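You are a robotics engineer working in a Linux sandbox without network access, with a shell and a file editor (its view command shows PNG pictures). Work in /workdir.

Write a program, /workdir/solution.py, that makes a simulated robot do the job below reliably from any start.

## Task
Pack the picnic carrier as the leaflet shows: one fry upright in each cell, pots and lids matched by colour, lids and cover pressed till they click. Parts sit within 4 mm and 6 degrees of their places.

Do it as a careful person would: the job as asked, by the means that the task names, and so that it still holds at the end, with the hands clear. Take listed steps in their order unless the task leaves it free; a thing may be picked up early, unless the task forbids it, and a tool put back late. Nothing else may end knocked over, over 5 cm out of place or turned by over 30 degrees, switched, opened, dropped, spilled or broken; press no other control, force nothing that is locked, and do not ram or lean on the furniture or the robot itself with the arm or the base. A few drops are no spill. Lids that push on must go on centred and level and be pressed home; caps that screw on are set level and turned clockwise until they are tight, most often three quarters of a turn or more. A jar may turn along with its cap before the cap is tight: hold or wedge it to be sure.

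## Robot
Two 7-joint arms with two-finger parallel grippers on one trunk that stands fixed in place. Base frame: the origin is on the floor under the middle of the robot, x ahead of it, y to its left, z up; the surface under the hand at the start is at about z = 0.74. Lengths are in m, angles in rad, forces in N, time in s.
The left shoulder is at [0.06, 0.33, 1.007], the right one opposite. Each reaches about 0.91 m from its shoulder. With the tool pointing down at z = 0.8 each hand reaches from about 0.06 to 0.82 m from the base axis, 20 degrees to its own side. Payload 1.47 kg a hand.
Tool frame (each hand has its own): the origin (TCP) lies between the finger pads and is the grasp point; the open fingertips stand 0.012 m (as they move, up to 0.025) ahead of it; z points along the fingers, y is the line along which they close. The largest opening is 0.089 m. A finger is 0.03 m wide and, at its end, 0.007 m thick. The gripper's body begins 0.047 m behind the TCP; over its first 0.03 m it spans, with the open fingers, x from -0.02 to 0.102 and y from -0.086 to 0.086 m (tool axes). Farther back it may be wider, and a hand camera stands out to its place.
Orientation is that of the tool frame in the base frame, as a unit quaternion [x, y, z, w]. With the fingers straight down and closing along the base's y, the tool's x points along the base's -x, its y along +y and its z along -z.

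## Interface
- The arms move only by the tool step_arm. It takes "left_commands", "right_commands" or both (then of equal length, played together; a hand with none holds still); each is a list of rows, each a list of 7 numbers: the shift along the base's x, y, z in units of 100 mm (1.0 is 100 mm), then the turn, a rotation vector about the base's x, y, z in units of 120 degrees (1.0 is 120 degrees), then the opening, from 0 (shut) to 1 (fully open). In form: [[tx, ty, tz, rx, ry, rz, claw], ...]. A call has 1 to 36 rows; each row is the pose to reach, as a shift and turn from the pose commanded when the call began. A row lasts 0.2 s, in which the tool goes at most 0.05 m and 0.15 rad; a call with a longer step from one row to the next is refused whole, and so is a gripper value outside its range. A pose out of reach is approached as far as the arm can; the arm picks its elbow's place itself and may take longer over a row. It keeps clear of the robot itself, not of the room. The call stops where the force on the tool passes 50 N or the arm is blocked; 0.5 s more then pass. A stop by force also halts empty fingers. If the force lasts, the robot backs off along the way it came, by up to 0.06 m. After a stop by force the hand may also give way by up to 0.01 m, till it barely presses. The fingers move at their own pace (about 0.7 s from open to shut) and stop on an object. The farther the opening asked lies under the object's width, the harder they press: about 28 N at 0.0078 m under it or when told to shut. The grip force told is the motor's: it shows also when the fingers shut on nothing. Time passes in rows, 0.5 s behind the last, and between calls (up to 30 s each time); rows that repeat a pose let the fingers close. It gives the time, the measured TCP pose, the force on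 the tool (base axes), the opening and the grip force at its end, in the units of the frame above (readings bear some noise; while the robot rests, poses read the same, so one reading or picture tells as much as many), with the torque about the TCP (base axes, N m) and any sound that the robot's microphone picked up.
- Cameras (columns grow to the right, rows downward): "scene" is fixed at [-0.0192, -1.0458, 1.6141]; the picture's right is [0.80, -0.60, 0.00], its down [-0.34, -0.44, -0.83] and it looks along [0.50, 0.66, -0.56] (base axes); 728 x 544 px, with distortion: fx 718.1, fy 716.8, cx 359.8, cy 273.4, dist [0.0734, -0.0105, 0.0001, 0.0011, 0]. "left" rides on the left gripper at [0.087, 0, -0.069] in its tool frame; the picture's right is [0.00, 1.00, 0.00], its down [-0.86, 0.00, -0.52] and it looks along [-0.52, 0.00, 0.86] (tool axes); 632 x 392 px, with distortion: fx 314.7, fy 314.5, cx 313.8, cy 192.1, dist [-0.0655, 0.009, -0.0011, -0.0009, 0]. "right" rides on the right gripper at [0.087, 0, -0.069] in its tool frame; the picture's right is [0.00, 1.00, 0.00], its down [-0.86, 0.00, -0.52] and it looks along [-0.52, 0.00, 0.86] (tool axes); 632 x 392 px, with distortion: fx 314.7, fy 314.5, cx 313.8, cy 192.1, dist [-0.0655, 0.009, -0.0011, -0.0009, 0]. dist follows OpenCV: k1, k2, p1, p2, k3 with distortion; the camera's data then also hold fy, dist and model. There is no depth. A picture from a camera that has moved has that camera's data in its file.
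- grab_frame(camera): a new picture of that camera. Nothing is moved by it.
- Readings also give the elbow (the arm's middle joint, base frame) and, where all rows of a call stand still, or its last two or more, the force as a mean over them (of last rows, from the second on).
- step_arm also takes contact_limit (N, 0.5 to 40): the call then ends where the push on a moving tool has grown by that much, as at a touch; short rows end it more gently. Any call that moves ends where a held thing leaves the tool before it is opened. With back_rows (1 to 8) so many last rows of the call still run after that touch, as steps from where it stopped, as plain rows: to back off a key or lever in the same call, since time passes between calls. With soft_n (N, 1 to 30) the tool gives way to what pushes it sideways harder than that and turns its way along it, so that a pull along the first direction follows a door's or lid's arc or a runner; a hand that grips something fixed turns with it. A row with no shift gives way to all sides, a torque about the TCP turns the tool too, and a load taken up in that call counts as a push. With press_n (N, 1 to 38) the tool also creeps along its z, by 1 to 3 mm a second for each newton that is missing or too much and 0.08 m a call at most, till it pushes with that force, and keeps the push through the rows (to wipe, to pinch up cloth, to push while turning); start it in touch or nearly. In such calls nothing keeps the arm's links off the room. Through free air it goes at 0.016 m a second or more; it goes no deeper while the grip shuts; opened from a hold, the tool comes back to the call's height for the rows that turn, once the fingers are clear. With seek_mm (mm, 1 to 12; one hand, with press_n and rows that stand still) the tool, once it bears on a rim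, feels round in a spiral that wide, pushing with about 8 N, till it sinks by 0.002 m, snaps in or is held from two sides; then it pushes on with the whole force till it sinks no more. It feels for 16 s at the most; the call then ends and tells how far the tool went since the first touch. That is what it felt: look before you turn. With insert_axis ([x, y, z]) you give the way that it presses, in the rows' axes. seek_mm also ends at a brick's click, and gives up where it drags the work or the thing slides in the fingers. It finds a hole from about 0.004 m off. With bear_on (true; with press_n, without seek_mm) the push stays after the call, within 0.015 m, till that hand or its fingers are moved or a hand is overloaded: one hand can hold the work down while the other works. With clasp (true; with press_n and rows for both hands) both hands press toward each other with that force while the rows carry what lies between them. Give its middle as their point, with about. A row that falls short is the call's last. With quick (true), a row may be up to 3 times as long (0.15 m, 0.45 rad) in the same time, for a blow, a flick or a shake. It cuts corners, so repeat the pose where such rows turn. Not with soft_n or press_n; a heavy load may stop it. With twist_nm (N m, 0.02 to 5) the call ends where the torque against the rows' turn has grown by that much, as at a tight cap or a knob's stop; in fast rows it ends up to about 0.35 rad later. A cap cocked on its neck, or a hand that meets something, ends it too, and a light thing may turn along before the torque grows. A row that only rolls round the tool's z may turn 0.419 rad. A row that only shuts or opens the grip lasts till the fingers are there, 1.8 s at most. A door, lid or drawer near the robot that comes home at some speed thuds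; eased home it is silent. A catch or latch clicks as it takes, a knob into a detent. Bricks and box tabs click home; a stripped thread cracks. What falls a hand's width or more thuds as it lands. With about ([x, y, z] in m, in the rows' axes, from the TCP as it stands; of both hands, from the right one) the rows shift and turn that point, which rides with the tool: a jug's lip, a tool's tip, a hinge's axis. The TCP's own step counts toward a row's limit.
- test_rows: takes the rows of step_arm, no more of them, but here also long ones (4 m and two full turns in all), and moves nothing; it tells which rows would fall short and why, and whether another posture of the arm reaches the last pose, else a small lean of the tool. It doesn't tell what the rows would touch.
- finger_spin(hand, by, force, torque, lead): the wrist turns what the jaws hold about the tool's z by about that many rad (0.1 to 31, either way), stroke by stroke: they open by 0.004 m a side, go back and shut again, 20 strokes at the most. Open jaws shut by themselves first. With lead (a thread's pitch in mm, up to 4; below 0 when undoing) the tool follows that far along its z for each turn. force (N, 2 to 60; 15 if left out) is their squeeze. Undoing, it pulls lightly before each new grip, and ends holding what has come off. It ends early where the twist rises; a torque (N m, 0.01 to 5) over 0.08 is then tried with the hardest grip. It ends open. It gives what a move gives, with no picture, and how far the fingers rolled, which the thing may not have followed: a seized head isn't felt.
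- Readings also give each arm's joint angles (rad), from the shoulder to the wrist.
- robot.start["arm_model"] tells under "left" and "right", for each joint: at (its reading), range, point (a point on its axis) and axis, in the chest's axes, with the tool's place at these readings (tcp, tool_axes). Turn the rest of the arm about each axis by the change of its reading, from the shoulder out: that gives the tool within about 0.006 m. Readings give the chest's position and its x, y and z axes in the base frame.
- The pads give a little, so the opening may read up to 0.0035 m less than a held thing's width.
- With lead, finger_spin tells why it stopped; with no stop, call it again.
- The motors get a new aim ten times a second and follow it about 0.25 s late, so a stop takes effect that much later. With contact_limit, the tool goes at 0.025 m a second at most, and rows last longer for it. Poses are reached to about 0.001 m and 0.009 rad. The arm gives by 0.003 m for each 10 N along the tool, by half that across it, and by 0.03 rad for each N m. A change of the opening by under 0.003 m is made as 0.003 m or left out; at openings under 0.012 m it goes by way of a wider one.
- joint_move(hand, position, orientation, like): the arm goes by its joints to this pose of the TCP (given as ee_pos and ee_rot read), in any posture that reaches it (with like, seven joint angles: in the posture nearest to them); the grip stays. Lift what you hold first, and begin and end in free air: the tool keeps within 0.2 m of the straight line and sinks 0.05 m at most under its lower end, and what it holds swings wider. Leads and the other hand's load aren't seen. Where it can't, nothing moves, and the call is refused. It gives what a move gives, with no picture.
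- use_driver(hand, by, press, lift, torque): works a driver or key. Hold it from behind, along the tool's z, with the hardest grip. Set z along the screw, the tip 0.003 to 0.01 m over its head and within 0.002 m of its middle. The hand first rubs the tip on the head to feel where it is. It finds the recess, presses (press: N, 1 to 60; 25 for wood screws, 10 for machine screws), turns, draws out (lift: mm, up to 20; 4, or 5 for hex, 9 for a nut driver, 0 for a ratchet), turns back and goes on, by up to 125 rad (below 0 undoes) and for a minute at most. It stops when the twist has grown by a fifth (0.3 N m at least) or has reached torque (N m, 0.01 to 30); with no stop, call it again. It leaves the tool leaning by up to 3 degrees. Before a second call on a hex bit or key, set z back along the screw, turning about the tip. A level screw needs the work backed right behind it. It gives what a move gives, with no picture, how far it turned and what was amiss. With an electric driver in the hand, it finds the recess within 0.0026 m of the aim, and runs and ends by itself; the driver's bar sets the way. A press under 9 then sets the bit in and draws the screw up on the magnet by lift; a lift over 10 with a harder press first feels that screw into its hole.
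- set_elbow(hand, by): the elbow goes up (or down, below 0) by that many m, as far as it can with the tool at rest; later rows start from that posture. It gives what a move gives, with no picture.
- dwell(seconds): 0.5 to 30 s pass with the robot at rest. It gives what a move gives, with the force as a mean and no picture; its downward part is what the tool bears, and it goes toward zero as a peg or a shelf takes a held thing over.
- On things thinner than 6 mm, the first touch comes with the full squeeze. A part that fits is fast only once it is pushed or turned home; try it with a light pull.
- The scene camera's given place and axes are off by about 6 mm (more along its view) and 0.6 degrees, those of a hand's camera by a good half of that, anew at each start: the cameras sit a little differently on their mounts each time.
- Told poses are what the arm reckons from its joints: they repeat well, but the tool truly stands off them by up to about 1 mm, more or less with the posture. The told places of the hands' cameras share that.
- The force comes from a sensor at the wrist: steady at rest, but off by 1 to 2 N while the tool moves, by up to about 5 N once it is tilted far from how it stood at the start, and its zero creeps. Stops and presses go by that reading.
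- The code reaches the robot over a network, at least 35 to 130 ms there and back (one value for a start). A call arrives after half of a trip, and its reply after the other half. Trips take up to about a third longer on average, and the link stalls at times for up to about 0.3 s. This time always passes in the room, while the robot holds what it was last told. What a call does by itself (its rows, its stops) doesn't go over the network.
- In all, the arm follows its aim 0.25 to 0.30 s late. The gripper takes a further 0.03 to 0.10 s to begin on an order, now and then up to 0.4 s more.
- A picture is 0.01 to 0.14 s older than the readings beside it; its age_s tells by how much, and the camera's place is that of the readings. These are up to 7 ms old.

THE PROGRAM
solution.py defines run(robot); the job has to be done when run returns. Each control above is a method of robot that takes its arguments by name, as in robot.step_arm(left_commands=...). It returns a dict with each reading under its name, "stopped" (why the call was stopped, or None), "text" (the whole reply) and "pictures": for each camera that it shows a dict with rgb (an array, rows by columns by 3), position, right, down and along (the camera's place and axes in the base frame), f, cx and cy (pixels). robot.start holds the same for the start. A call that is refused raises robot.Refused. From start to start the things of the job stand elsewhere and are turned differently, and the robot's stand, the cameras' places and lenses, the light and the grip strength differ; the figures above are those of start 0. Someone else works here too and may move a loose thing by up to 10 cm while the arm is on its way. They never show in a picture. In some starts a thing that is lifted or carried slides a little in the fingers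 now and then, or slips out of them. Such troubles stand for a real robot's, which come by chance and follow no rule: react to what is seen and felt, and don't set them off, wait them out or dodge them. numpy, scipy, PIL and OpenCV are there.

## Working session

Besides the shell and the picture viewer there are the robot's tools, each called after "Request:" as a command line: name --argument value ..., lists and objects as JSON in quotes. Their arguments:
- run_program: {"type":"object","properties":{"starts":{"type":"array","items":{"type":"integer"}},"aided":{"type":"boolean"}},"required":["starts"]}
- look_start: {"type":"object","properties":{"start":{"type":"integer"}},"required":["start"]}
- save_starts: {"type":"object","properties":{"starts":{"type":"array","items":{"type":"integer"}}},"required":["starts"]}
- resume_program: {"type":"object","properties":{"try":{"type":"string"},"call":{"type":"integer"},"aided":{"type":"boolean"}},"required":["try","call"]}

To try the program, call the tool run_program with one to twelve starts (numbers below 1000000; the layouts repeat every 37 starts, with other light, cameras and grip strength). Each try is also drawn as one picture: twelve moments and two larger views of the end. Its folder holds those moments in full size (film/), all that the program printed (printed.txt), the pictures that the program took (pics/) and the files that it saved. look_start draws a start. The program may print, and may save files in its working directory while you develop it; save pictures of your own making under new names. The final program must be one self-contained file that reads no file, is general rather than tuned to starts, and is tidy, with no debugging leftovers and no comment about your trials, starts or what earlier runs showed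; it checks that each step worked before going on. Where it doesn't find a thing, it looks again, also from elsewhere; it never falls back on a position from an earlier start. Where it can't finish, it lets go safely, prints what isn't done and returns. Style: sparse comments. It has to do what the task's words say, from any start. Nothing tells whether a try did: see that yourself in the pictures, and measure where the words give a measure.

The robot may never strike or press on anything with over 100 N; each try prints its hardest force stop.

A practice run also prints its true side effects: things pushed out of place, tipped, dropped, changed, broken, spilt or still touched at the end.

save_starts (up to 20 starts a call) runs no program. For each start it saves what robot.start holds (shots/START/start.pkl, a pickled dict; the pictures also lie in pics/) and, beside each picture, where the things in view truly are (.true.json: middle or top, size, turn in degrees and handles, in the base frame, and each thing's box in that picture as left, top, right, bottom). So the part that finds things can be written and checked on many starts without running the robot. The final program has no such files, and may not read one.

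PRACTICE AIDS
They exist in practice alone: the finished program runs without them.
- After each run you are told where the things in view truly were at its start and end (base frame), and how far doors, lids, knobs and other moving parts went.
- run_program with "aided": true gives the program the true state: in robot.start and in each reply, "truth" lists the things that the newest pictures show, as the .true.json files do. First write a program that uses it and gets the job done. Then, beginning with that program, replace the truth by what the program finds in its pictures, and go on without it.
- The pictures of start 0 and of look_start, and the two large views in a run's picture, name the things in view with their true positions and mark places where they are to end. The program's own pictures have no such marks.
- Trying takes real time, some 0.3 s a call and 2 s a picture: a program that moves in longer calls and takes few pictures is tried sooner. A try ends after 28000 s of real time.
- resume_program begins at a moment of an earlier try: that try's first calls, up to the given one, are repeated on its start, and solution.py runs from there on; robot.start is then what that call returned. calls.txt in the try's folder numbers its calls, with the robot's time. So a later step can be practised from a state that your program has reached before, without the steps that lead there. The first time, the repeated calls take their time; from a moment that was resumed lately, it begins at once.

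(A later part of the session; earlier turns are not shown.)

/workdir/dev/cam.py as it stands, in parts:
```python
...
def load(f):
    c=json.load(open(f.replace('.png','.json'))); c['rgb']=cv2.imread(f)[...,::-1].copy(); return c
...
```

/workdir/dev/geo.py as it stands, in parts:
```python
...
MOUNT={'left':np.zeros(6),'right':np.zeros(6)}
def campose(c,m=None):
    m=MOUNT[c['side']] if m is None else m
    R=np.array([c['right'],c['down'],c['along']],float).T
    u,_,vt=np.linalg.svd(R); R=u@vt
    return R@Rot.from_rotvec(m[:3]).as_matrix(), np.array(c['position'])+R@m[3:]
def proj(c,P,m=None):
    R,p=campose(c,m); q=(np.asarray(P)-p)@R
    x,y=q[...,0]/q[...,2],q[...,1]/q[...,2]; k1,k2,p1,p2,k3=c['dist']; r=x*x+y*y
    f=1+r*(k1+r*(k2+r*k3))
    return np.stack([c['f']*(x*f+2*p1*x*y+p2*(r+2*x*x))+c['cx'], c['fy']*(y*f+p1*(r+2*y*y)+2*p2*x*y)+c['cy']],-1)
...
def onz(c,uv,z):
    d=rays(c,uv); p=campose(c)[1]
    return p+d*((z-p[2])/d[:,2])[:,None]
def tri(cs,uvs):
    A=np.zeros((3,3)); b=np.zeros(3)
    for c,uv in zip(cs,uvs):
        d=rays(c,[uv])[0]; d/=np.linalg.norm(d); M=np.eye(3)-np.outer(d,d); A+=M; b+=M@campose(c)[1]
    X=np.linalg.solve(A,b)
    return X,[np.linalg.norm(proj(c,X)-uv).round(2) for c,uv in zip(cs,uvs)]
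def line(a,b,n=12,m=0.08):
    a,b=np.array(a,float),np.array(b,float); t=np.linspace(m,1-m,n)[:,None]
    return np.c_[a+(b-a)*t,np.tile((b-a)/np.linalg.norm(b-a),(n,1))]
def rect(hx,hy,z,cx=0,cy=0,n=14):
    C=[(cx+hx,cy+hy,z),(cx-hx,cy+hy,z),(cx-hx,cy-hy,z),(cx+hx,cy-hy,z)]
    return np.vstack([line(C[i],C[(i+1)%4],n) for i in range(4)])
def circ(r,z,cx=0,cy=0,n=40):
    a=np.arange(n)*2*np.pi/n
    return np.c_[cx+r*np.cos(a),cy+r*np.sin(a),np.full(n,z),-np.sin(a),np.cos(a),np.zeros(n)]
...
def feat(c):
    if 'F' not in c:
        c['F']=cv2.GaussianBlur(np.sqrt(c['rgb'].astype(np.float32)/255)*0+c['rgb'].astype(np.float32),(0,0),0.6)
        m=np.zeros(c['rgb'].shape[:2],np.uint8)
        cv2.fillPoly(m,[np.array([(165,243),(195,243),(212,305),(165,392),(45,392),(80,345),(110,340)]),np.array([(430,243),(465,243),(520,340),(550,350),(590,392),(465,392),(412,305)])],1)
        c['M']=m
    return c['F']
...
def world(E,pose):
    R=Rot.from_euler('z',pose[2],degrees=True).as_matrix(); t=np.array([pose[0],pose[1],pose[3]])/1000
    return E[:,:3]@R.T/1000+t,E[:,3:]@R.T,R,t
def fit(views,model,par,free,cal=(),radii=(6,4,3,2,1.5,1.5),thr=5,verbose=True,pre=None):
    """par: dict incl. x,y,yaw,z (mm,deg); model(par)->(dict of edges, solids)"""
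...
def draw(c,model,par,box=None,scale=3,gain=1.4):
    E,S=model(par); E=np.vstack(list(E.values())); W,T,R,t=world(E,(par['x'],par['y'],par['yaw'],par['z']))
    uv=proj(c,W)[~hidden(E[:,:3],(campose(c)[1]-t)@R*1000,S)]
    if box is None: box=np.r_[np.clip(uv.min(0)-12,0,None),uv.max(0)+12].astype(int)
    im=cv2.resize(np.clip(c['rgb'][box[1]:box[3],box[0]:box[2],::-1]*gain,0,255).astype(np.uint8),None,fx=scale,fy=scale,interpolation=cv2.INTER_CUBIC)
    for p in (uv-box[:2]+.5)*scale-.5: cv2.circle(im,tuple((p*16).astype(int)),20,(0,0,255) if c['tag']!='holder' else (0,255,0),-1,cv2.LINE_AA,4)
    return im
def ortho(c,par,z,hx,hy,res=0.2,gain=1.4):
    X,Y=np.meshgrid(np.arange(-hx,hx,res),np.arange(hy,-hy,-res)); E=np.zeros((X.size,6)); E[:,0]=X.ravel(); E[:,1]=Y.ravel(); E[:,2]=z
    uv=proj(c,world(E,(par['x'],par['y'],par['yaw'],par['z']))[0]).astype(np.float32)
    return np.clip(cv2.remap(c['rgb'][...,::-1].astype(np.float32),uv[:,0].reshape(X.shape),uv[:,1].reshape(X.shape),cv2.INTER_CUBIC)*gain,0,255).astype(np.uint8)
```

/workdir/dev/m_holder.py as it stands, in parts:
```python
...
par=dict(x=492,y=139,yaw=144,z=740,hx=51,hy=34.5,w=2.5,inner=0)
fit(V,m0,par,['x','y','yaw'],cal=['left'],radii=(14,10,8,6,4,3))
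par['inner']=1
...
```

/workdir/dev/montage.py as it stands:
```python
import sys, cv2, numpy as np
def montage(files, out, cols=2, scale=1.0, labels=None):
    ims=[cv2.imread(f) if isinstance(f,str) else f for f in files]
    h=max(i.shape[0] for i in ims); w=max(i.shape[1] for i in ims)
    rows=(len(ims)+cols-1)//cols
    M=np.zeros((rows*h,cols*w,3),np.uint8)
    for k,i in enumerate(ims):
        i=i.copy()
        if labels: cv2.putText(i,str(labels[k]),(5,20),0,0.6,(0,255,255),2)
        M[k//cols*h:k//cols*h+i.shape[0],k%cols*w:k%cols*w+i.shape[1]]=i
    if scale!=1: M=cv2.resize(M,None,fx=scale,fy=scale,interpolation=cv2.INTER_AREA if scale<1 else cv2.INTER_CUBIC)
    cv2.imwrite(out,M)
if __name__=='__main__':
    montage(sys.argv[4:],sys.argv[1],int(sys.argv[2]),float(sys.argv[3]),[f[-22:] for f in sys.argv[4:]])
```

View /workdir/tmp/m1.png

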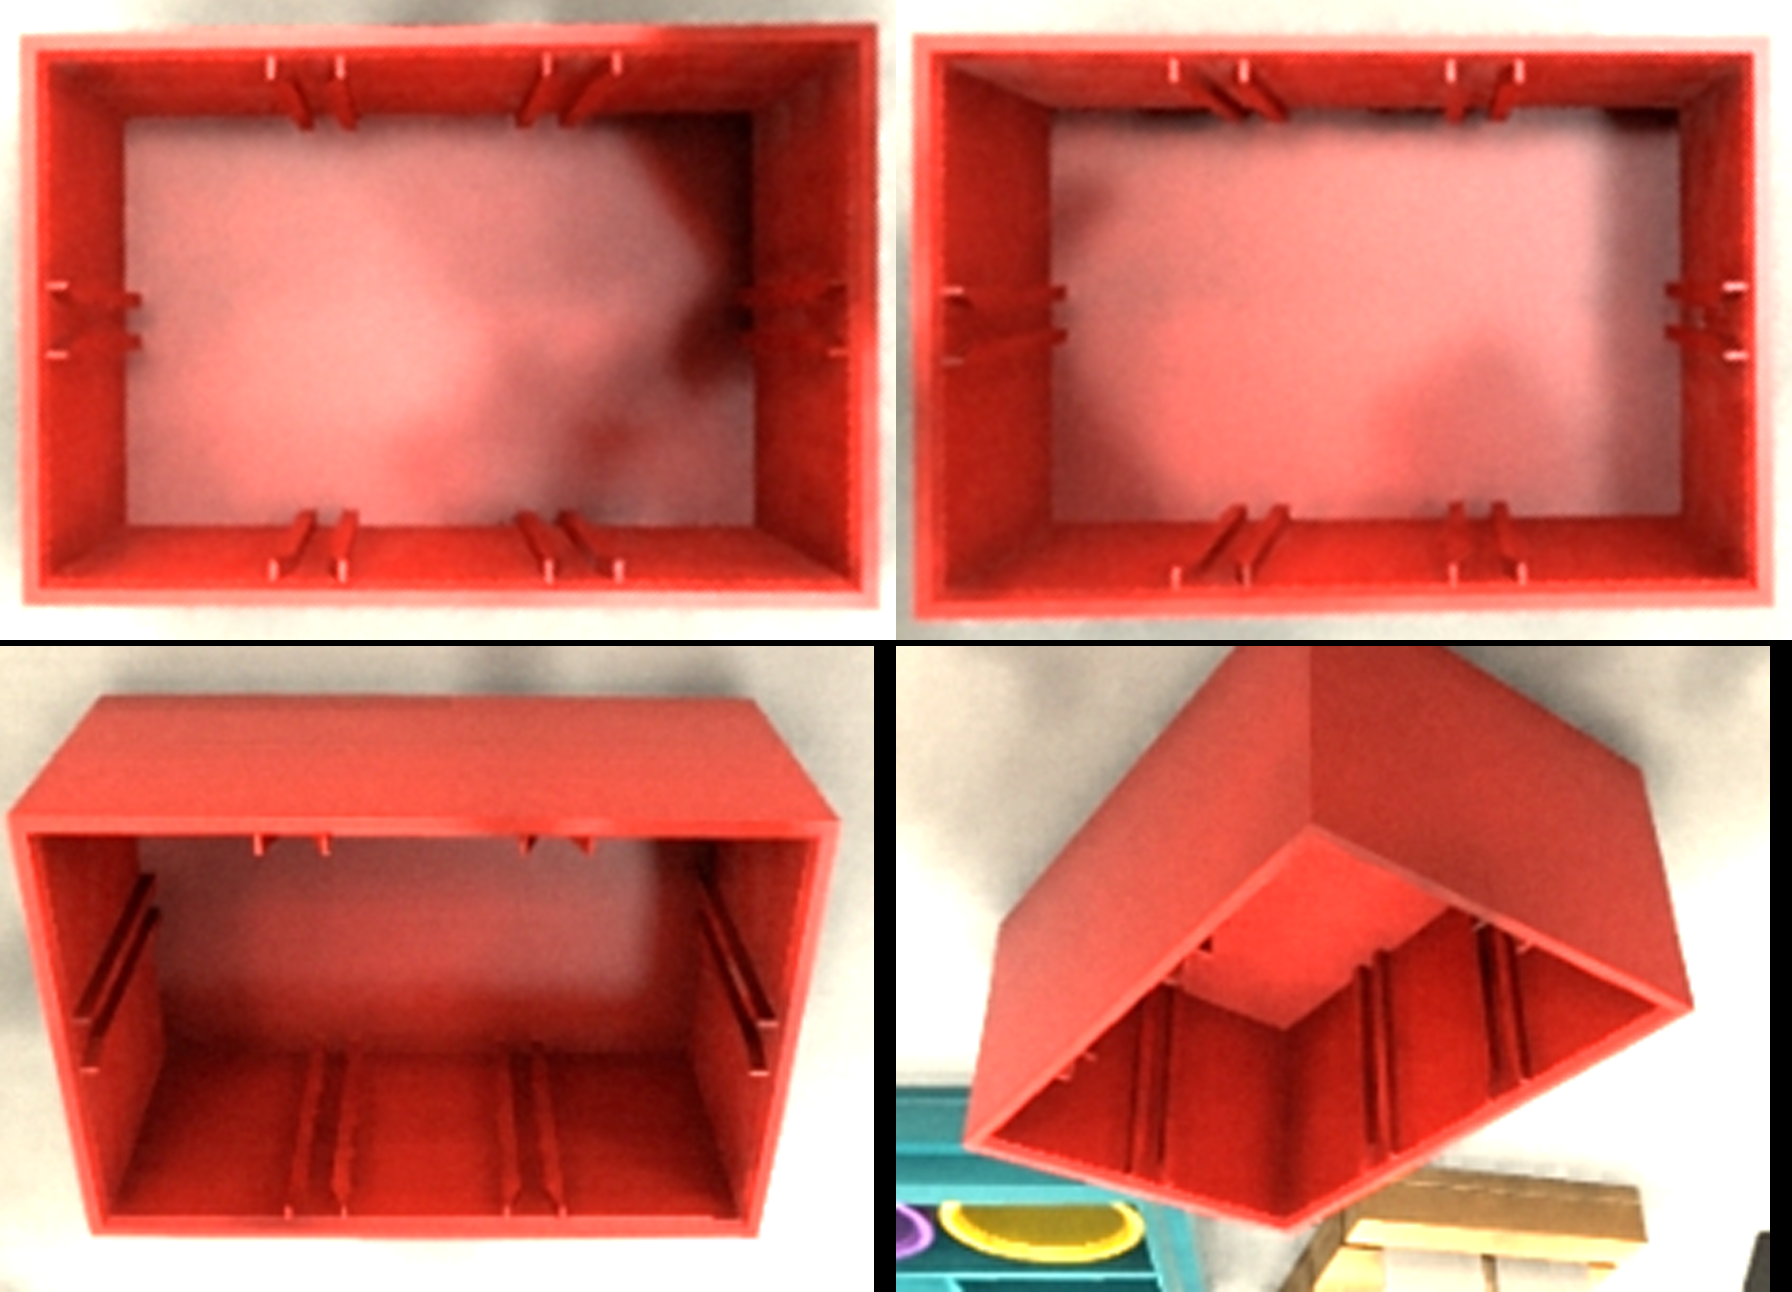

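```bash
cd /workdir; cat >> dev/m_holder.py <<'E'
par.update(x=492,y=139,yaw=144,z=740,hx=51,hy=34.5,w=2.5)
for c in V:
    MOUNT['left']=np.zeros(6); par['inner']=0
    fit([c],m0,par,[],cal=['left'],radii=(14,10,8,6,4,3,2),verbose=False)
    par['inner']=1
    print(c['yaw'],c['pitch'],c['age_s'],end=' ')
    import io,contextlib
    f=io.StringIO()
    with contextlib.redirect_stdout(f): fit([c],m0,par,[],cal=['left'],radii=(2,1.5,1.5))
    print(f.getvalue().split('\n')[1:3])
    R=Rot.from_quat(c['quat']); 
    print('    told cam in tool', (R.inv().apply(np.array(c['position'])-c['tcp'])*1000).round(1), R.inv().apply(c['right']).round(4), R.inv().apply(c['along']).round(4))
E
python3 dev/m_holder.py | tail -16
```

```text
0 -28 0.03 ['left [-4.96 16.68 -2.85 -1.43 -2.65 -9.46]', 'mad/view [0.26]']
    told cam in tool [ 87.    0.7 -68.8] [ 1.2e-03  1.0e+00 -1.0e-04] [-5.160e-01  6.000e-04  8.565e-01]
0 0 0.042 ['left [-61.87  12.15  19.04  -0.81 -12.52  -7.86]', 'mad/view [0.47]']
    told cam in tool [ 87.2   0.4 -69. ] [0.0012 1.     0.0018] [-0.5182 -0.0009  0.8553]
0 25 0.028 ['left [-22.38  11.86   5.91  -0.27  -6.35  -5.15]', 'mad/view [0.24]']
    told cam in tool [ 87.7  -0.5 -69.9] [9.0e-04 1.0e+00 2.1e-03] [-0.5158 -0.0012  0.8567]
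54 0 0.033 ['left [-38.65   6.83  -2.39   0.93  -8.66  -5.11]', 'mad/view [0.51]']
    told cam in tool [ 87.6   0.4 -69.5] [0.0012 1.0001 0.0011] [-5.166e-01 -3.000e-04  8.562e-01]
90 20 0.034 ['left [-30.47  18.65  19.32  -2.15  -6.96  -6.28]', 'mad/view [0.41]']
    told cam in tool [ 86.7   0.9 -69.7] [ 1.7e-03  1.0e+00 -4.0e-04] [-0.5169  0.0012  0.8561]
144 0 0.025 ['left [-45.09   6.94  -4.04   0.54  -9.57  -5.56]', 'mad/view [0.24]']
    told cam in tool [ 86.    0.1 -69.5] [ 1.0000e-04  1.0001e+00 -7.0000e-04] [-5.17e-01  6.00e-04  8.56e-01]
180 -30 0.042 ['left [-35.14  33.31  30.92  -3.74  -7.09  -9.12]', 'mad/view [0.75]']
    told cam in tool [ 85.6   0.4 -70.2] [ 0.001  1.    -0.002] [-0.5171  0.0022  0.8559]
270 0 0.036 ['left [-13.03 -62.51 -24.99  13.5   -3.11 -16.29]', 'mad/view [0.35]']
    told cam in tool [ 86.7  -0.7 -69.3] [-1.2e-03  1.0e+00  3.0e-04] [-0.518  -0.0009  0.8553]
```

```bash
cd /workdir; cat > dev/sift_ba.py <<'E'
import sys; sys.path.insert(0,'dev')
from geo import *
P=pickle.load(open('dev/close0.pkl','rb'))
sift=cv2.SIFT_create(contrastThreshold=0.01)
out={}
for side in ['left','right']:
    V=[c for c in P if c['side']==side]
    F=[]
    for c in V:
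        feat(c); g=cv2.resize(cv2.cvtColor(c['rgb'],cv2.COLOR_RGB2GRAY),None,fx=1,fy=1)
        k,d=sift.detectAndCompute(g,(1-cv2.dilate(c['M'],np.ones((9,9)))).astype(np.uint8)); uv=np.array([p.pt for p in k])-0.25
        K=np.array([[c['f'],0,c['cx']],[0,c['fy'],c['cy']],[0,0,1.]])
        F.append((np.c_[cv2.undistortPoints(uv.reshape(-1,1,2),K,np.array(c['dist'],float)).reshape(-1,2),np.ones(len(uv))],d))
    pairs=[]
    for i in range(len(V)):
        for j in range(i):
            m=[a for a,b in cv2.BFMatcher().knnMatch(F[i][1],F[j][1],k=2) if a.distance<0.7*b.distance]
            if len(m)>=8: pairs.append((i,j,F[i][0][[a.queryIdx for a in m]],F[j][0][[a.trainIdx for a in m]]))
    def res(m):
        C=[campose(c,m/1000) for c in V]; r=[]
        for i,j,a,b in pairs:
            da,db=a@C[i][0].T,b@C[j][0].T; t=C[j][1]-C[i][1]
            la,lb=np.cross(t,db)@C[i][0],np.cross(t,da)@C[j][0]
            r.append(315*(la*a).sum(1)/np.sqrt((la[:,:2]**2).sum(1)+(lb[:,:2]**2).sum(1)))
        return np.concatenate(r)
    m=np.zeros(6)
    for fs in (5,2,1,0.4): m=least_squares(res,m,loss='cauchy',f_scale=fs).x
    r=res(m); print(side,m.round(2),len(r),np.median(abs(r)),(abs(r)<1).mean()); out[side]=m/1000
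pickle.dump(out,open('tmp/mount0.pkl','wb'))
E
python3 dev/sift_ba.py; python3 - <<'E'
s=open('/workdir/dev/m_holder.py').read()
s=s[:s.index("fit(V,m0")]+'''MOUNT.update(pickle.load(open('tmp/mount0.pkl','rb')))
if __name__=='__main__':
    fit(V,m0,par,['x','y','yaw','z'],radii=(4,3,2))
    par['inner']=1
    fit(V,m0,par,['x','y','yaw','z','hx','hy','w'],cal=['left'],radii=(2,2,1.5,1.5))
    pickle.dump((MOUNT,par),open('tmp/h.pkl','wb'))
'''
open('/workdir/dev/m_holder.py','w').write(s)
E
python3 dev/m_holder.py
```

```text
left [-9.36  0.39  4.09  1.88 -1.89 -5.96] 5051 33.331855870708445 0.28113244901999607
right [ 2.68  7.32 -2.1  -1.68  0.01 -5.83] 4601 49.583671859925666 0.174961964790263
{'x': 492.01, 'y': 138.92, 'yaw': 143.56, 'z': 740.42}
mad/view [0.36, 0.4, 0.35, 0.28, 0.37, 0.23, 0.47, 0.22]
{np.str_('top'): (635, 0.27), np.str_('foot'): (196, 0.99), np.str_('vert'): (185, 0.29)}
{'x': 492.02, 'y': 138.88, 'yaw': 144.04, 'z': 741.03, 'hx': 53.04, 'hy': 35.86, 'w': 2.23}
left [ -9.95   8.58  -1.74   0.32  -2.12 -13.2 ]
mad/view [0.23, 0.29, 0.22, 0.33, 0.28, 0.23, 0.22, 0.22]
{np.str_('top'): (632, 0.26), np.str_('in'): (574, 0.25), np.str_('foot'): (197, 0.3), np.str_('vert'): (182, 0.22)}
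```

```bash
cd /workdir; cat > dev/m_rest.py <<'E'
import sys; sys.path.insert(0,'dev')
from geo import *
from montage import montage
P=pickle.load(open('dev/close0.pkl','rb'))
MOUNT.update(pickle.load(open('tmp/mount0.pkl','rb')))
V=[c for c in P if c['tag']=='holder']
def m0(p):
    hx,hy,w=p['hx'],p['hy'],p['w']
    E={'top':rect(hx,hy,50,n=20),'foot':rect(hx-p['fi'],hy-p['fi'],p['fz'],n=20),'in':rect(hx-w,hy-w,50,n=20),'floor':rect(hx-w,hy-w,p['flz'],n=20)}
    E['vert']=np.vstack([line((a*hx,b*hy,5),(a*hx,b*hy,50)) for a in(-1,1) for b in(-1,1)])
    S=[('b',(-hx+2,-hy+2,0),(hx-2,hy-2,2))]
    for s in(-1,1): S+=[('b',(s*(hx-w/2)-w/2,-hy,4),(s*(hx-w/2)+w/2,hy,50)),('b',(-hx,s*(hy-w/2)-w/2,4),(hx,s*(hy-w/2)+w/2,50))]
    return E,S
par=dict(x=492,y=139,yaw=143.6,z=740.4,hx=51,hy=34.5,w=2.3,fi=0,fz=1.5,flz=3)
fit(V,m0,par,list(par),radii=(2,2,1.5,1.5))
for c in V:
    pass
a=ortho(V[6],par,49,56,40,0.125,2.).astype(float)
for nm,pr in [('x',a[45:62,:,1].mean(0)),('y',a[:,60:78,1].mean(1))]:
    pk=[i for i in range(60,len(pr)-60) if pr[i]==pr[i-10:i+10].max() and pr[i]>np.median(pr)+12]
    print(nm,[round(i*.125-(56 if nm=='x' else 40),1) for i in pk])
# rack
V=[c for c in P if c['tag']=='rack']
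def m1(p):
    E={}; S=[]
    for k,h in((1,p['hl']),(0,p['hs']),(-1,p['hs'])):
        y=k*p['pitch']+p['y0']; t=p['t']; z=p['dz']
        E[f'top{k}']=np.vstack([line((-h,y+s*t,z),(h,y+s*t,z),16) for s in(-1,1)])
        E[f'end{k}']=np.vstack([line((a*h,y+s*t,16),(a*h,y+s*t,z),8) for s in(-1,1) for a in(-1,1)])
        S.append(('b',(-h,y-t,6),(h,y+t,z)))
    E['rack']=rect(p['rx'],p['ry'],p['rz']); E['rfoot']=rect(p['rx'],p['ry'],0)
    S.append(('b',(-p['rx'],-p['ry'],0),(p['rx'],p['ry'],p['rz'])))
    return E,S
par2=dict(x=689.7,y=181.7,yaw=-104,z=740.4,hl=47.5,hs=31,pitch=40,y0=0,t=1.5,dz=56,rx=40,ry=54,rz=14)
fit(V,m1,par2,['x','y','yaw','rx','ry','rz'],radii=(5,4,3,2))
fit(V,m1,par2,[k for k in par2 if k!='z'],radii=(2,2,1.5,1.5))
def face(c,par,y,res=0.2):
    X,Z=np.meshgrid(np.arange(-56,56,res),np.arange(0,62,res)[::-1]); E=np.zeros((X.size,6)); E[:,0]=X.ravel(); E[:,1]=y; E[:,2]=Z.ravel()
    uv=proj(c,world(E,(par['x'],par['y'],par['yaw'],par['z']))[0]).astype(np.float32)
    return np.clip(cv2.remap(c['rgb'][...,::-1].astype(np.float32),uv[:,0].reshape(X.shape),uv[:,1].reshape(X.shape),cv2.INTER_CUBIC)*1.5,0,255).astype(np.uint8)
montage([face(V[1],par2,-41.5),face(P[22-22+27],par2,-41.5),face(V[4],par2,41.5),draw(V[2],m1,par2,scale=2),draw(V[3],m1,par2,scale=2),draw(V[4],m1,par2,scale=2)],'tmp/m1.png',3)
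E
python3 dev/m_rest.py
```

```text
{'x': 491.98, 'y': 138.9, 'yaw': 143.54, 'z': 740.43, 'hx': 51.01, 'hy': 34.49, 'w': 2.21, 'fi': 0.37, 'fz': 0.98, 'flz': 2.59}
mad/view [0.5, 0.37, 0.27, 0.28, 0.3, 0.23, 0.56, 0.15]
{np.str_('top'): (632, 0.27), np.str_('in'): (558, 0.35), np.str_('floor'): (290, 0.6), np.str_('foot'): (260, 0.34), np.str_('vert'): (182, 0.23)}
x [-40.9, -38.6, -35.9, -30.0, -25.2, -22.2, -20.5, -20.4, -18.2, -18.1, -15.8]
y [-4.6, 3.8]
{'x': 689.25, 'y': 181.32, 'yaw': -103.75, 'rx': 41.91, 'ry': 54.46, 'rz': 17.51}
mad/view [0.15, 0.52, 0.2, 0.23, 0.21, 0.24, 0.26]
{np.str_('top1'): (214, 0.27), np.str_('end1'): (112, 0.32), np.str_('top0'): (224, 0.26), np.str_('end0'): (146, 0.25), np.str_('top-1'): (221, 0.18), np.str_('end-1'): (150, 0.18), np.str_('rack'): (176, 0.23), np.str_('rfoot'): (82, 0.31)}
{'x': 689.72, 'y': 181.18, 'yaw': -103.74, 'hl': 47.34, 'hs': 30.87, 'pitch': 40.0, 'y0': -0.51, 't': 1.59, 'dz': 56.15, 'rx': 41.9, 'ry': 54.28, 'rz': 17.56}
mad/view [0.08, 0.35, 0.19, 0.27, 0.11, 0.15, 0.16]
{np.str_('top1'): (207, 0.21), np.str_('end1'): (112, 0.21), np.str_('top0'): (224, 0.16), np.str_('end0'): (146, 0.16), np.str_('top-1'): (222, 0.15), np.str_('end-1'): (149, 0.16), np.str_('rack'): (166, 0.22), np.str_('rfoot'): (81, 0.17)}
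```

View /workdir/tmp/m1.png

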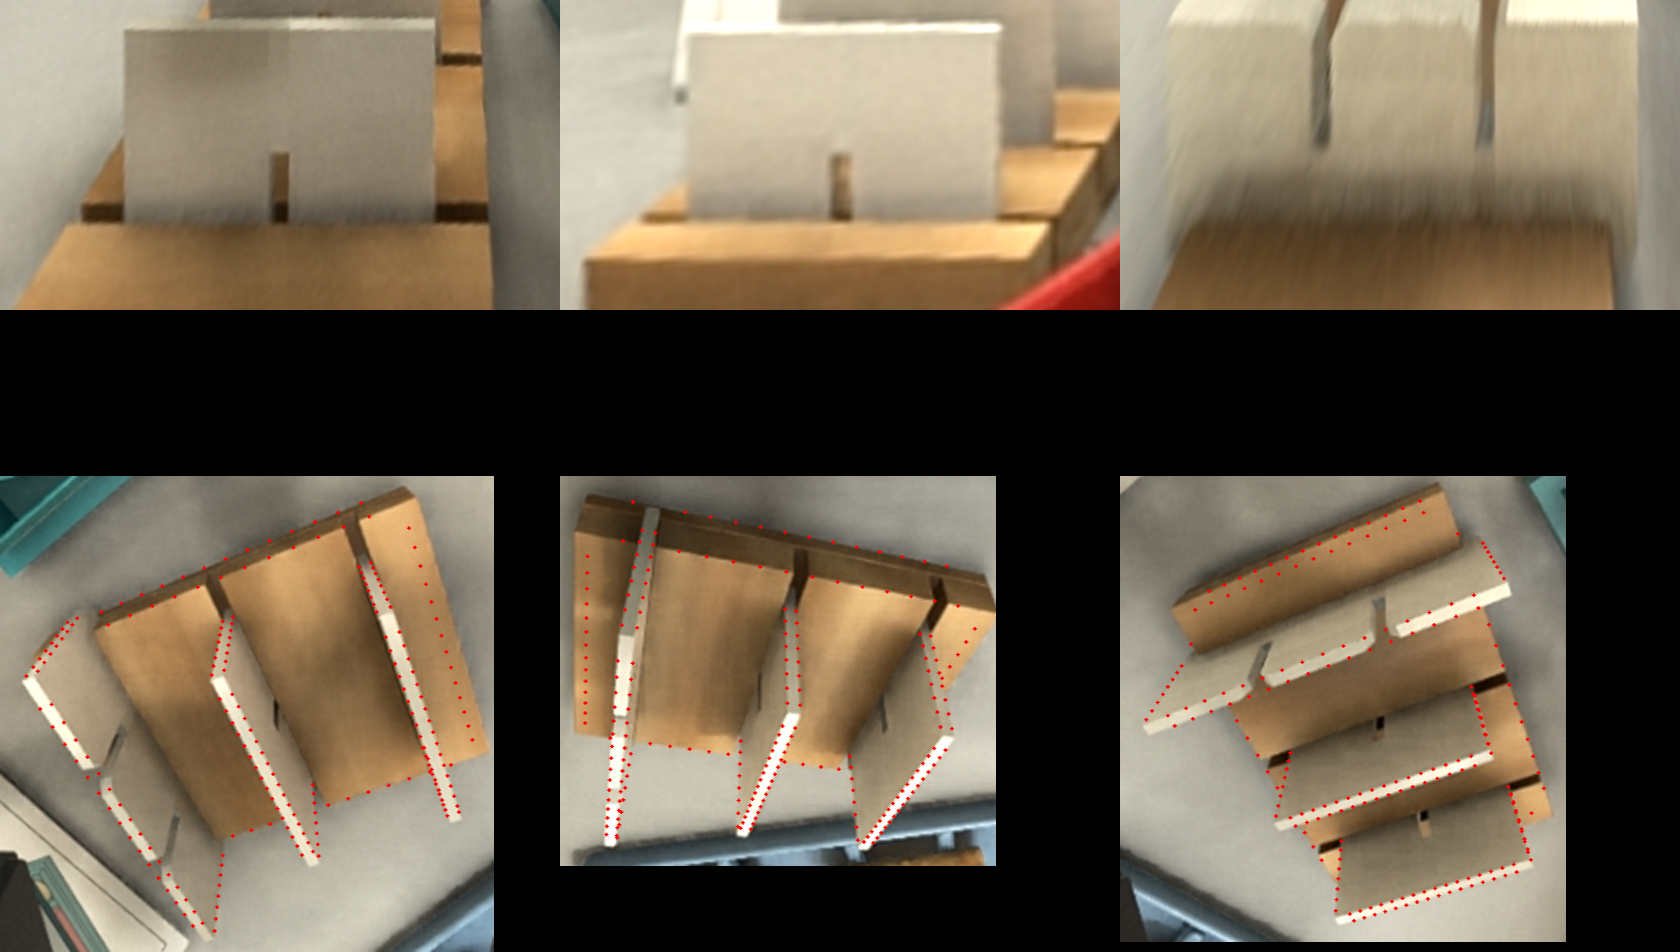

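```bash
cd /workdir; cat > dev/m_rest2.py <<'E'
import sys; sys.path.insert(0,'dev')
from geo import *
from montage import montage
P=pickle.load(open('dev/close0.pkl','rb'))
MOUNT.update(pickle.load(open('tmp/mount0.pkl','rb')))
# cover: hand-picked corners
o=lambda i,u,v:(u-632*((i-9)%3),v-392*((i-9)//3))
T=lambda *a:tri([P[i] for i,_,_ in a],[o(*x) for x in a])
for nm,a in [('top',[(9,166,183),(13,1097,574),(12,452,589)]),('top2',[(11,1457,121),(12,452,589)]),('top3',[(11,1683,126),(12,324,504)]),('top4',[(11,1457,121),(12,324,504)]),('top5',[(11,1683,126),(12,452,589),(13,1097,574)]),('foot',[(11,1481,54),(12,322,410),(13,954,402)]),('foot2',[(11,1663,60),(12,435,510)])]:
    X,e=T(*a); print(nm,(X*1000).round(1),e)
def mc(p):
    hx,hy=p['hx'],p['hy']
    E={'top':rect(hx,hy,p['h'],n=20),'foot':rect(p['bx'],p['by'],0,n=20),'band':rect(p['bx'],p['by'],p['bz'],n=20),'handle':rect(p['ax'],p['ay'],p['az'],n=10),'hfoot':rect(p['ax'],p['ay'],p['h'],n=10)}
    E['vert']=np.vstack([line((a*hx,b*hy,12),(a*hx,b*hy,p['h'])) for a in(-1,1) for b in(-1,1)])
    return E,[('b',(-p['ax'],-p['ay'],p['h']),(p['ax'],p['ay'],p['az']))]
V=[c for c in P if c['tag']=='cover']
print(onz(P[9],[(203,184),(357,101),(420,222),(267,303)],0.745).round(4))
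c=onz(P[9],[(203,184),(357,101),(420,222),(267,303)],0.745); ce=c.mean(0)*1000; d=c[1]-c[0]+c[2]-c[3]
par=dict(x=ce[0],y=ce[1],yaw=np.degrees(np.arctan2(d[1],d[0])),z=741.6,hx=90,hy=71,h=76,bx=91,by=72,bz=10,ax=40,ay=8,az=96)
fit(V,mc,par,['x','y','yaw','h','az'],radii=(6,4,3),thr=2)
fit(V,mc,par,[k for k in par if k!='z'],radii=(3,2,2,1.5),thr=2)
montage([draw(V[i],mc,par,scale=2.2) for i in (0,2,3)]+[draw(P[16],mc,par,box=np.array([400,150,632,392]),scale=2.5),draw(P[24],mc,par,box=np.array([230,220,420,380]),scale=3.5),draw(P[15],mc,par,box=np.array([200,230,430,380]),scale=3)],'tmp/m1.png',3)
E
python3 dev/m_rest2.py
```

```text
top [ 769.7 -257.7  822.2] [np.float64(1.19), np.float64(0.97), np.float64(0.57)]
top2 [ 651.  -272.2  878.1] [np.float64(1.02), np.float64(1.02)]
top3 [1109.2 -465.   377.9] [np.float64(2.51), np.float64(2.38)]
top4 [ 649.5 -322.8  821.6] [np.float64(1.0), np.float64(1.19)]
top5 [ 771.2 -257.1  821.4] [np.float64(0.08), np.float64(0.1), np.float64(0.15)]
foot [ 648.3 -322.   742.5] [np.float64(0.43), np.float64(0.73), np.float64(0.83)]
foot2 [ 772.3 -255.4  740.8] [np.float64(0.61), np.float64(0.53)]
[[ 0.7696 -0.2601  0.745 ]
 [ 0.8513 -0.4136  0.745 ]
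 [ 0.7304 -0.4766  0.745 ]
 [ 0.6498 -0.3227  0.745 ]]
{'x': 752.61, 'y': -368.96, 'yaw': -62.1, 'h': 80.13, 'az': 93.53}
mad/view [1.36, 1.02, 0.85, 1.27, 1.11]
{np.str_('top'): (393, 0.87), np.str_('foot'): (380, 1.05), np.str_('band'): (381, 1.37), np.str_('handle'): (184, 1.17), np.str_('hfoot'): (61, 1.58), np.str_('vert'): (205, 0.95)}
{'x': 751.07, 'y': -367.5, 'yaw': -62.09, 'hx': 88.72, 'hy': 69.68, 'h': 81.57, 'bx': 88.97, 'by': 70.18, 'bz': 11.64, 'ax': 40.95, 'ay': 7.74, 'az': 95.26}
mad/view [0.47, 0.42, 0.4, 0.4, 0.53]
{np.str_('top'): (380, 0.44), np.str_('foot'): (360, 0.33), np.str_('band'): (372, 0.53), np.str_('handle'): (171, 0.5), np.str_('hfoot'): (43, 0.31), np.str_('vert'): (187, 0.56)}
```

View /workdir/tmp/m1.png

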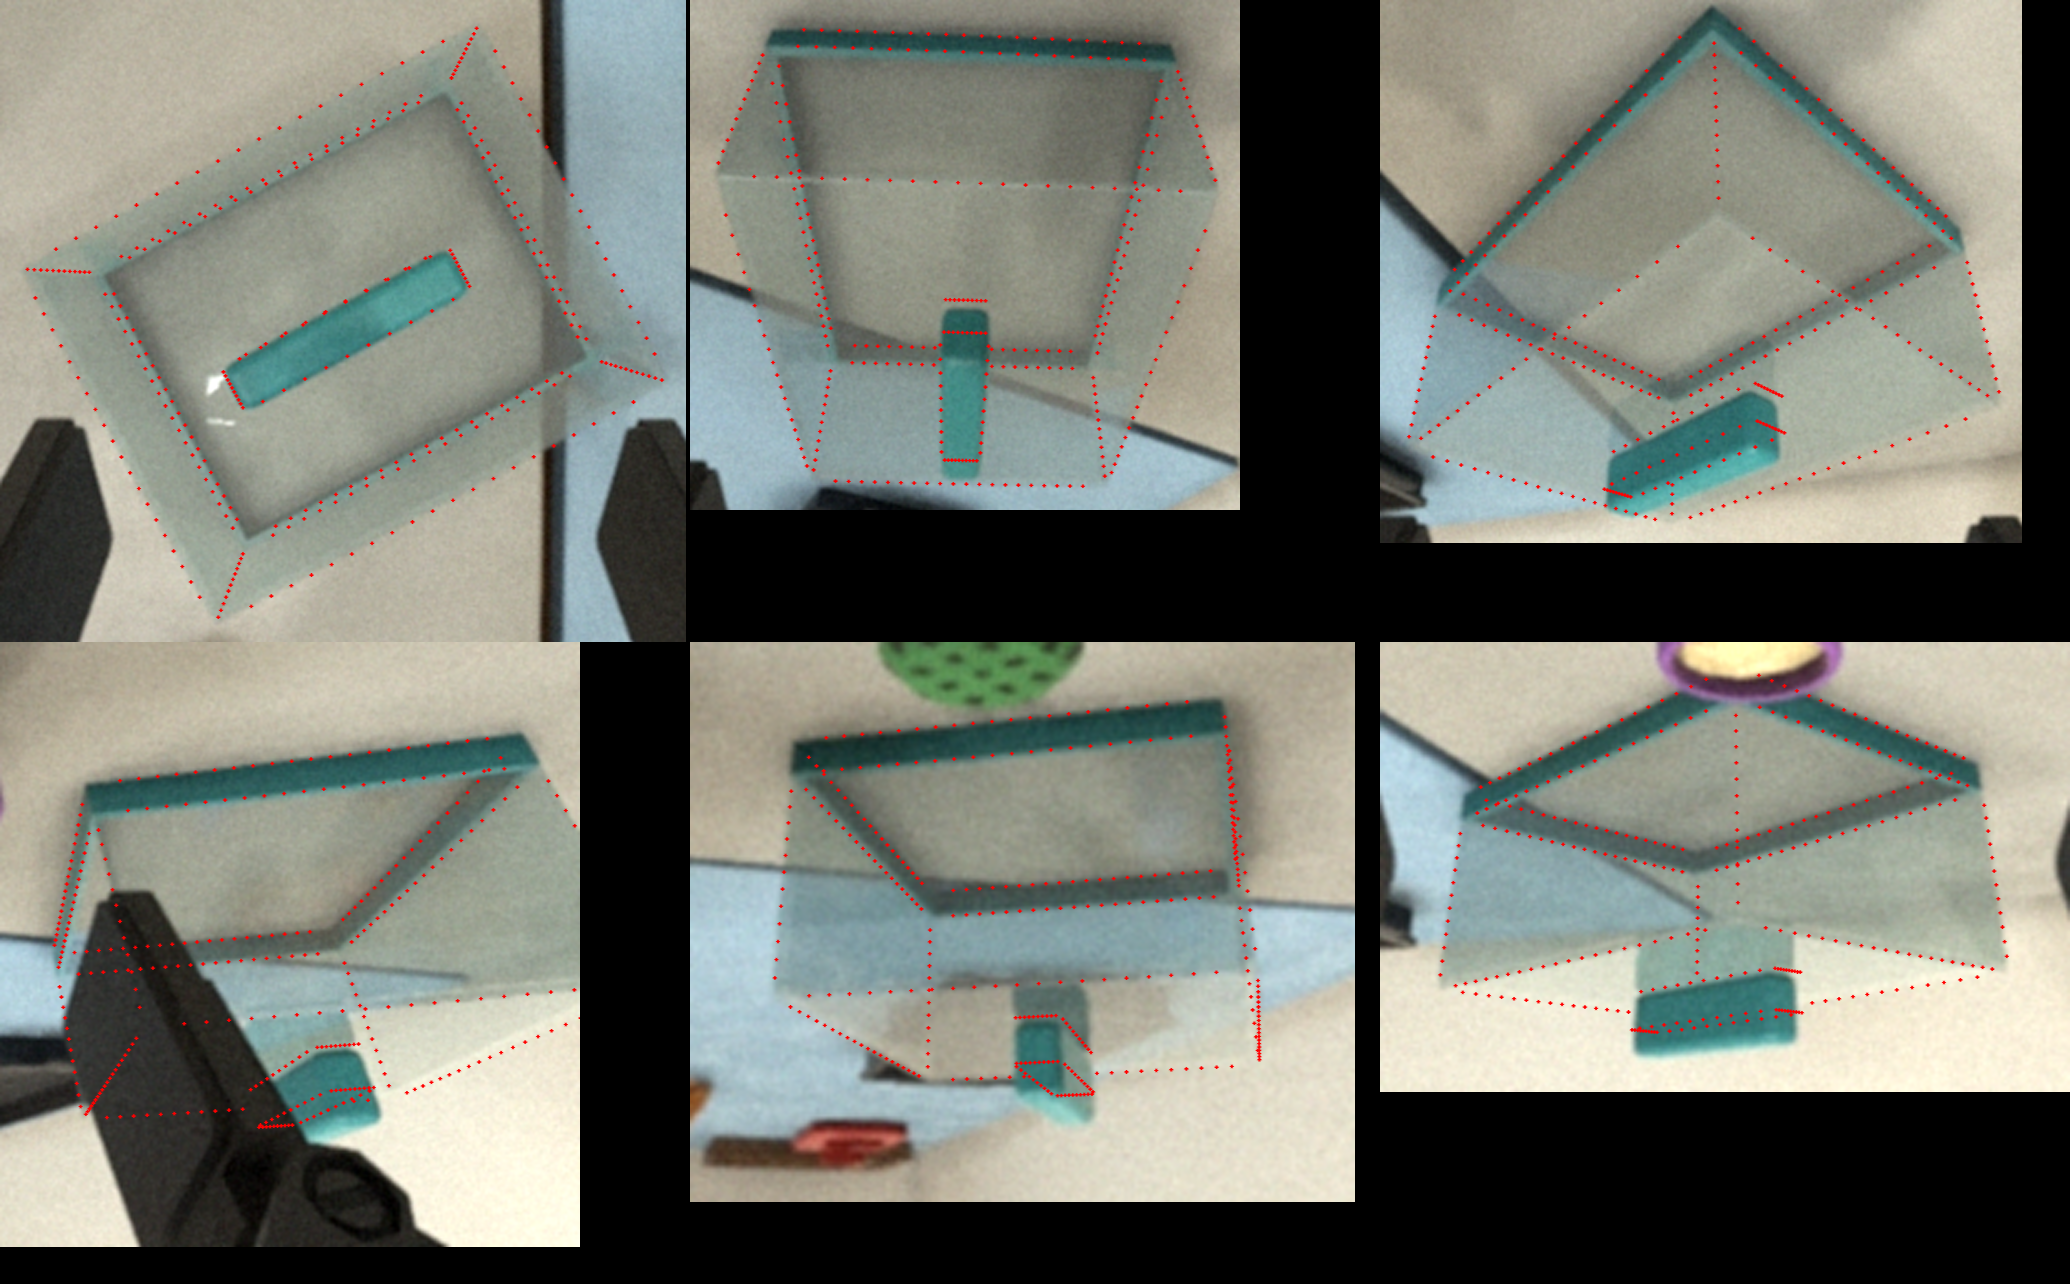

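```bash
cd /workdir; cat > dev/m_rest3.py <<'E'
import sys; sys.path.insert(0,'dev')
from geo import *
from montage import montage
P=pickle.load(open('dev/close0.pkl','rb'))
MOUNT.update(pickle.load(open('tmp/mount0.pkl','rb')))
def mc(p):
    E={'handle':rect(p['ax'],p['ay'],p['az'],n=10),'hfoot':rect(p['ax'],p['ay'],p['h'],n=10)}
    E['hv']=np.vstack([line((a*p['ax'],b*p['ay'],85),(a*p['ax'],b*p['ay'],100),5) for a in(-1,1) for b in(-1,1)])
    E['bo']=np.vstack([rect(p['bx'],p['by'],0,n=20),rect(p['bx'],p['by'],p['bz'],n=20)])
    E['bi']=np.vstack([rect(p['ix'],p['ix']-19,0,n=20),rect(p['ix'],p['ix']-19,p['bz'],n=20)])
    S=[('b',(-p['ax'],-p['ay'],p['h']),(p['ax'],p['ay'],p['az']))]
    for s in(-1,1): S+=[('b',(s*88.5-1.2,-70,0),(s*88.5+1.2,70,p['bz'])),('b',(-89,s*69.5-1.2,0),(89,s*69.5+1.2,p['bz']))]
    return E,S
V=[P[i] for i in (9,10,11,12,13,15,18,23,24)]
par=dict(x=751.07,y=-367.5,yaw=-62.09,z=741.6,h=82,bx=90,by=71,bz=11,ix=87,ax=37,ay=7.5,az=104)
fit(V,mc,par,[k for k in par if k!='z'],radii=(3,2,2,1.5),thr=3)
ims=[draw(P[11],mc,par,scale=2)]
V=[c for c in P if c['tag']=='pots']+[P[2],P[10]]
def cyl(r,z0,z1,eye):
    d=np.hypot(*eye[:2]); a=np.arctan2(eye[1],eye[0]); b=np.arccos(min(1,r/d))
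    return [line((r*np.cos(t),r*np.sin(t),z0),(r*np.cos(t),r*np.sin(t),z1),6) for t in(a-b,a+b)]
def sil(E,names,eye):
    q=E[:,:2]; n=q/np.linalg.norm(q,axis=1)[:,None]; v=eye[:2]-q; v/=np.linalg.norm(v,axis=1)[:,None]
    return (names!='side')|(abs((n*v).sum(1))<0.06)
def side(r,z0,z1): return np.vstack([line((r*np.cos(t),r*np.sin(t),z0),(r*np.cos(t),r*np.sin(t),z1),4) for t in np.arange(60)*np.pi/30])
def mp(p): return {'top':circ(p['rt'],p['h']),'in':circ(p['ri'],p['h']),'foot':circ(p['rf'],0),'side':side(p['rs'],p['za'],p['zb'])},[('c',0,0,min(p['rs'],p['rf'],p['rt'])-.3,0,0,p['h'])]
def ml(p): return {'top':circ(p['rt'],p['h']),'foot':circ(p['rf'],0)},[('c',0,0,min(p['rf'],p['rt'])-.3,0,0,p['h'])]
for x,y in[(537,-120),(567,-292)]:
    par=dict(x=x+1,y=y+1,yaw=0,z=741.6,rt=22,ri=19,h=42,rf=20,rs=21,za=8,zb=25)
    fit(V,mp,par,['x','y','rt','ri','h','rf','rs'],radii=(3,2,2,1.5),pre=sil)
    if x==537: ims+=[draw(P[19],lambda p:({k:v for k,v in mp(p)[0].items() if k!='side'},mp(p)[1]),par,scale=4),draw(P[18],lambda p:({k:v for k,v in mp(p)[0].items() if k!='side'},mp(p)[1]),par,scale=4)]
for x,y in[(485,-200),(413,-275)]:
    par=dict(x=x+1,y=y+1,yaw=0,z=741.6,rt=24,h=12,rf=24)
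    fit(V,ml,par,['x','y','rt','h','rf'],radii=(3,2,2,1.5))
ims.append(draw(P[21],ml,par,scale=4))
def ms(p): return {'top':circ(p['rt'],p['h']),'cap':circ(p['rt'],p['cz']),'foot':circ(p['rf'],0),'side':side(p['rs'],8,45)},[('c',0,0,15.5,0,0,p['h'])]
par=dict(x=660,y=-136,yaw=0,z=741.6,rt=17,h=66,cz=54,rf=17,rs=17)
fit([P[i] for i in(0,1,3,5,6,9,10,19,23,24,15,18)],ms,par,['x','y','rt','h','rf','rs','cz'],radii=(3,2,2,1.5),pre=sil)
ims.append(draw(P[23],lambda p:({k:v for k,v in ms(p)[0].items() if k!='side'},ms(p)[1]),par,scale=3.3))
ims.append(P[46]['rgb'][60:300,180:450,::-1].repeat(2,0).repeat(2,1)[:440,:500])
montage(ims,'tmp/m1.png',3,0.9)
# tray
print(onz(P[41],[(168,62),(378,3),(455,290),(250,366)],0.752).round(4))
E
python3 dev/m_rest3.py | grep -v -e mad -e np.str
```

```text
{'x': 749.19, 'y': -367.03, 'yaw': -62.04, 'h': 83.47, 'bx': 87.58, 'by': 68.56, 'bz': 11.64, 'ix': 87.53, 'ax': 38.17, 'ay': 6.11, 'az': 105.06}
{'x': 537.57, 'y': -119.25, 'rt': 20.91, 'ri': 18.32, 'h': 41.75, 'rf': 19.13, 'rs': 19.98}
{'x': 568.08, 'y': -291.17, 'rt': 20.5, 'ri': 18.5, 'h': 41.56, 'rf': 18.57, 'rs': 20.13}
{'x': 485.37, 'y': -198.99, 'rt': 24.36, 'h': 11.69, 'rf': 25.31}
{'x': 413.92, 'y': -273.84, 'rt': 24.5, 'h': 11.75, 'rf': 25.36}
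{'x': 659.89, 'y': -135.8, 'rt': 16.93, 'h': 64.52, 'rf': 16.52, 'rs': 16.92, 'cz': 51.8}
[[0.751  0.4812 0.752 ]
 [0.7921 0.3335 0.752 ]
 [0.5892 0.2776 0.752 ]
 [0.5336 0.4247 0.752 ]]
```

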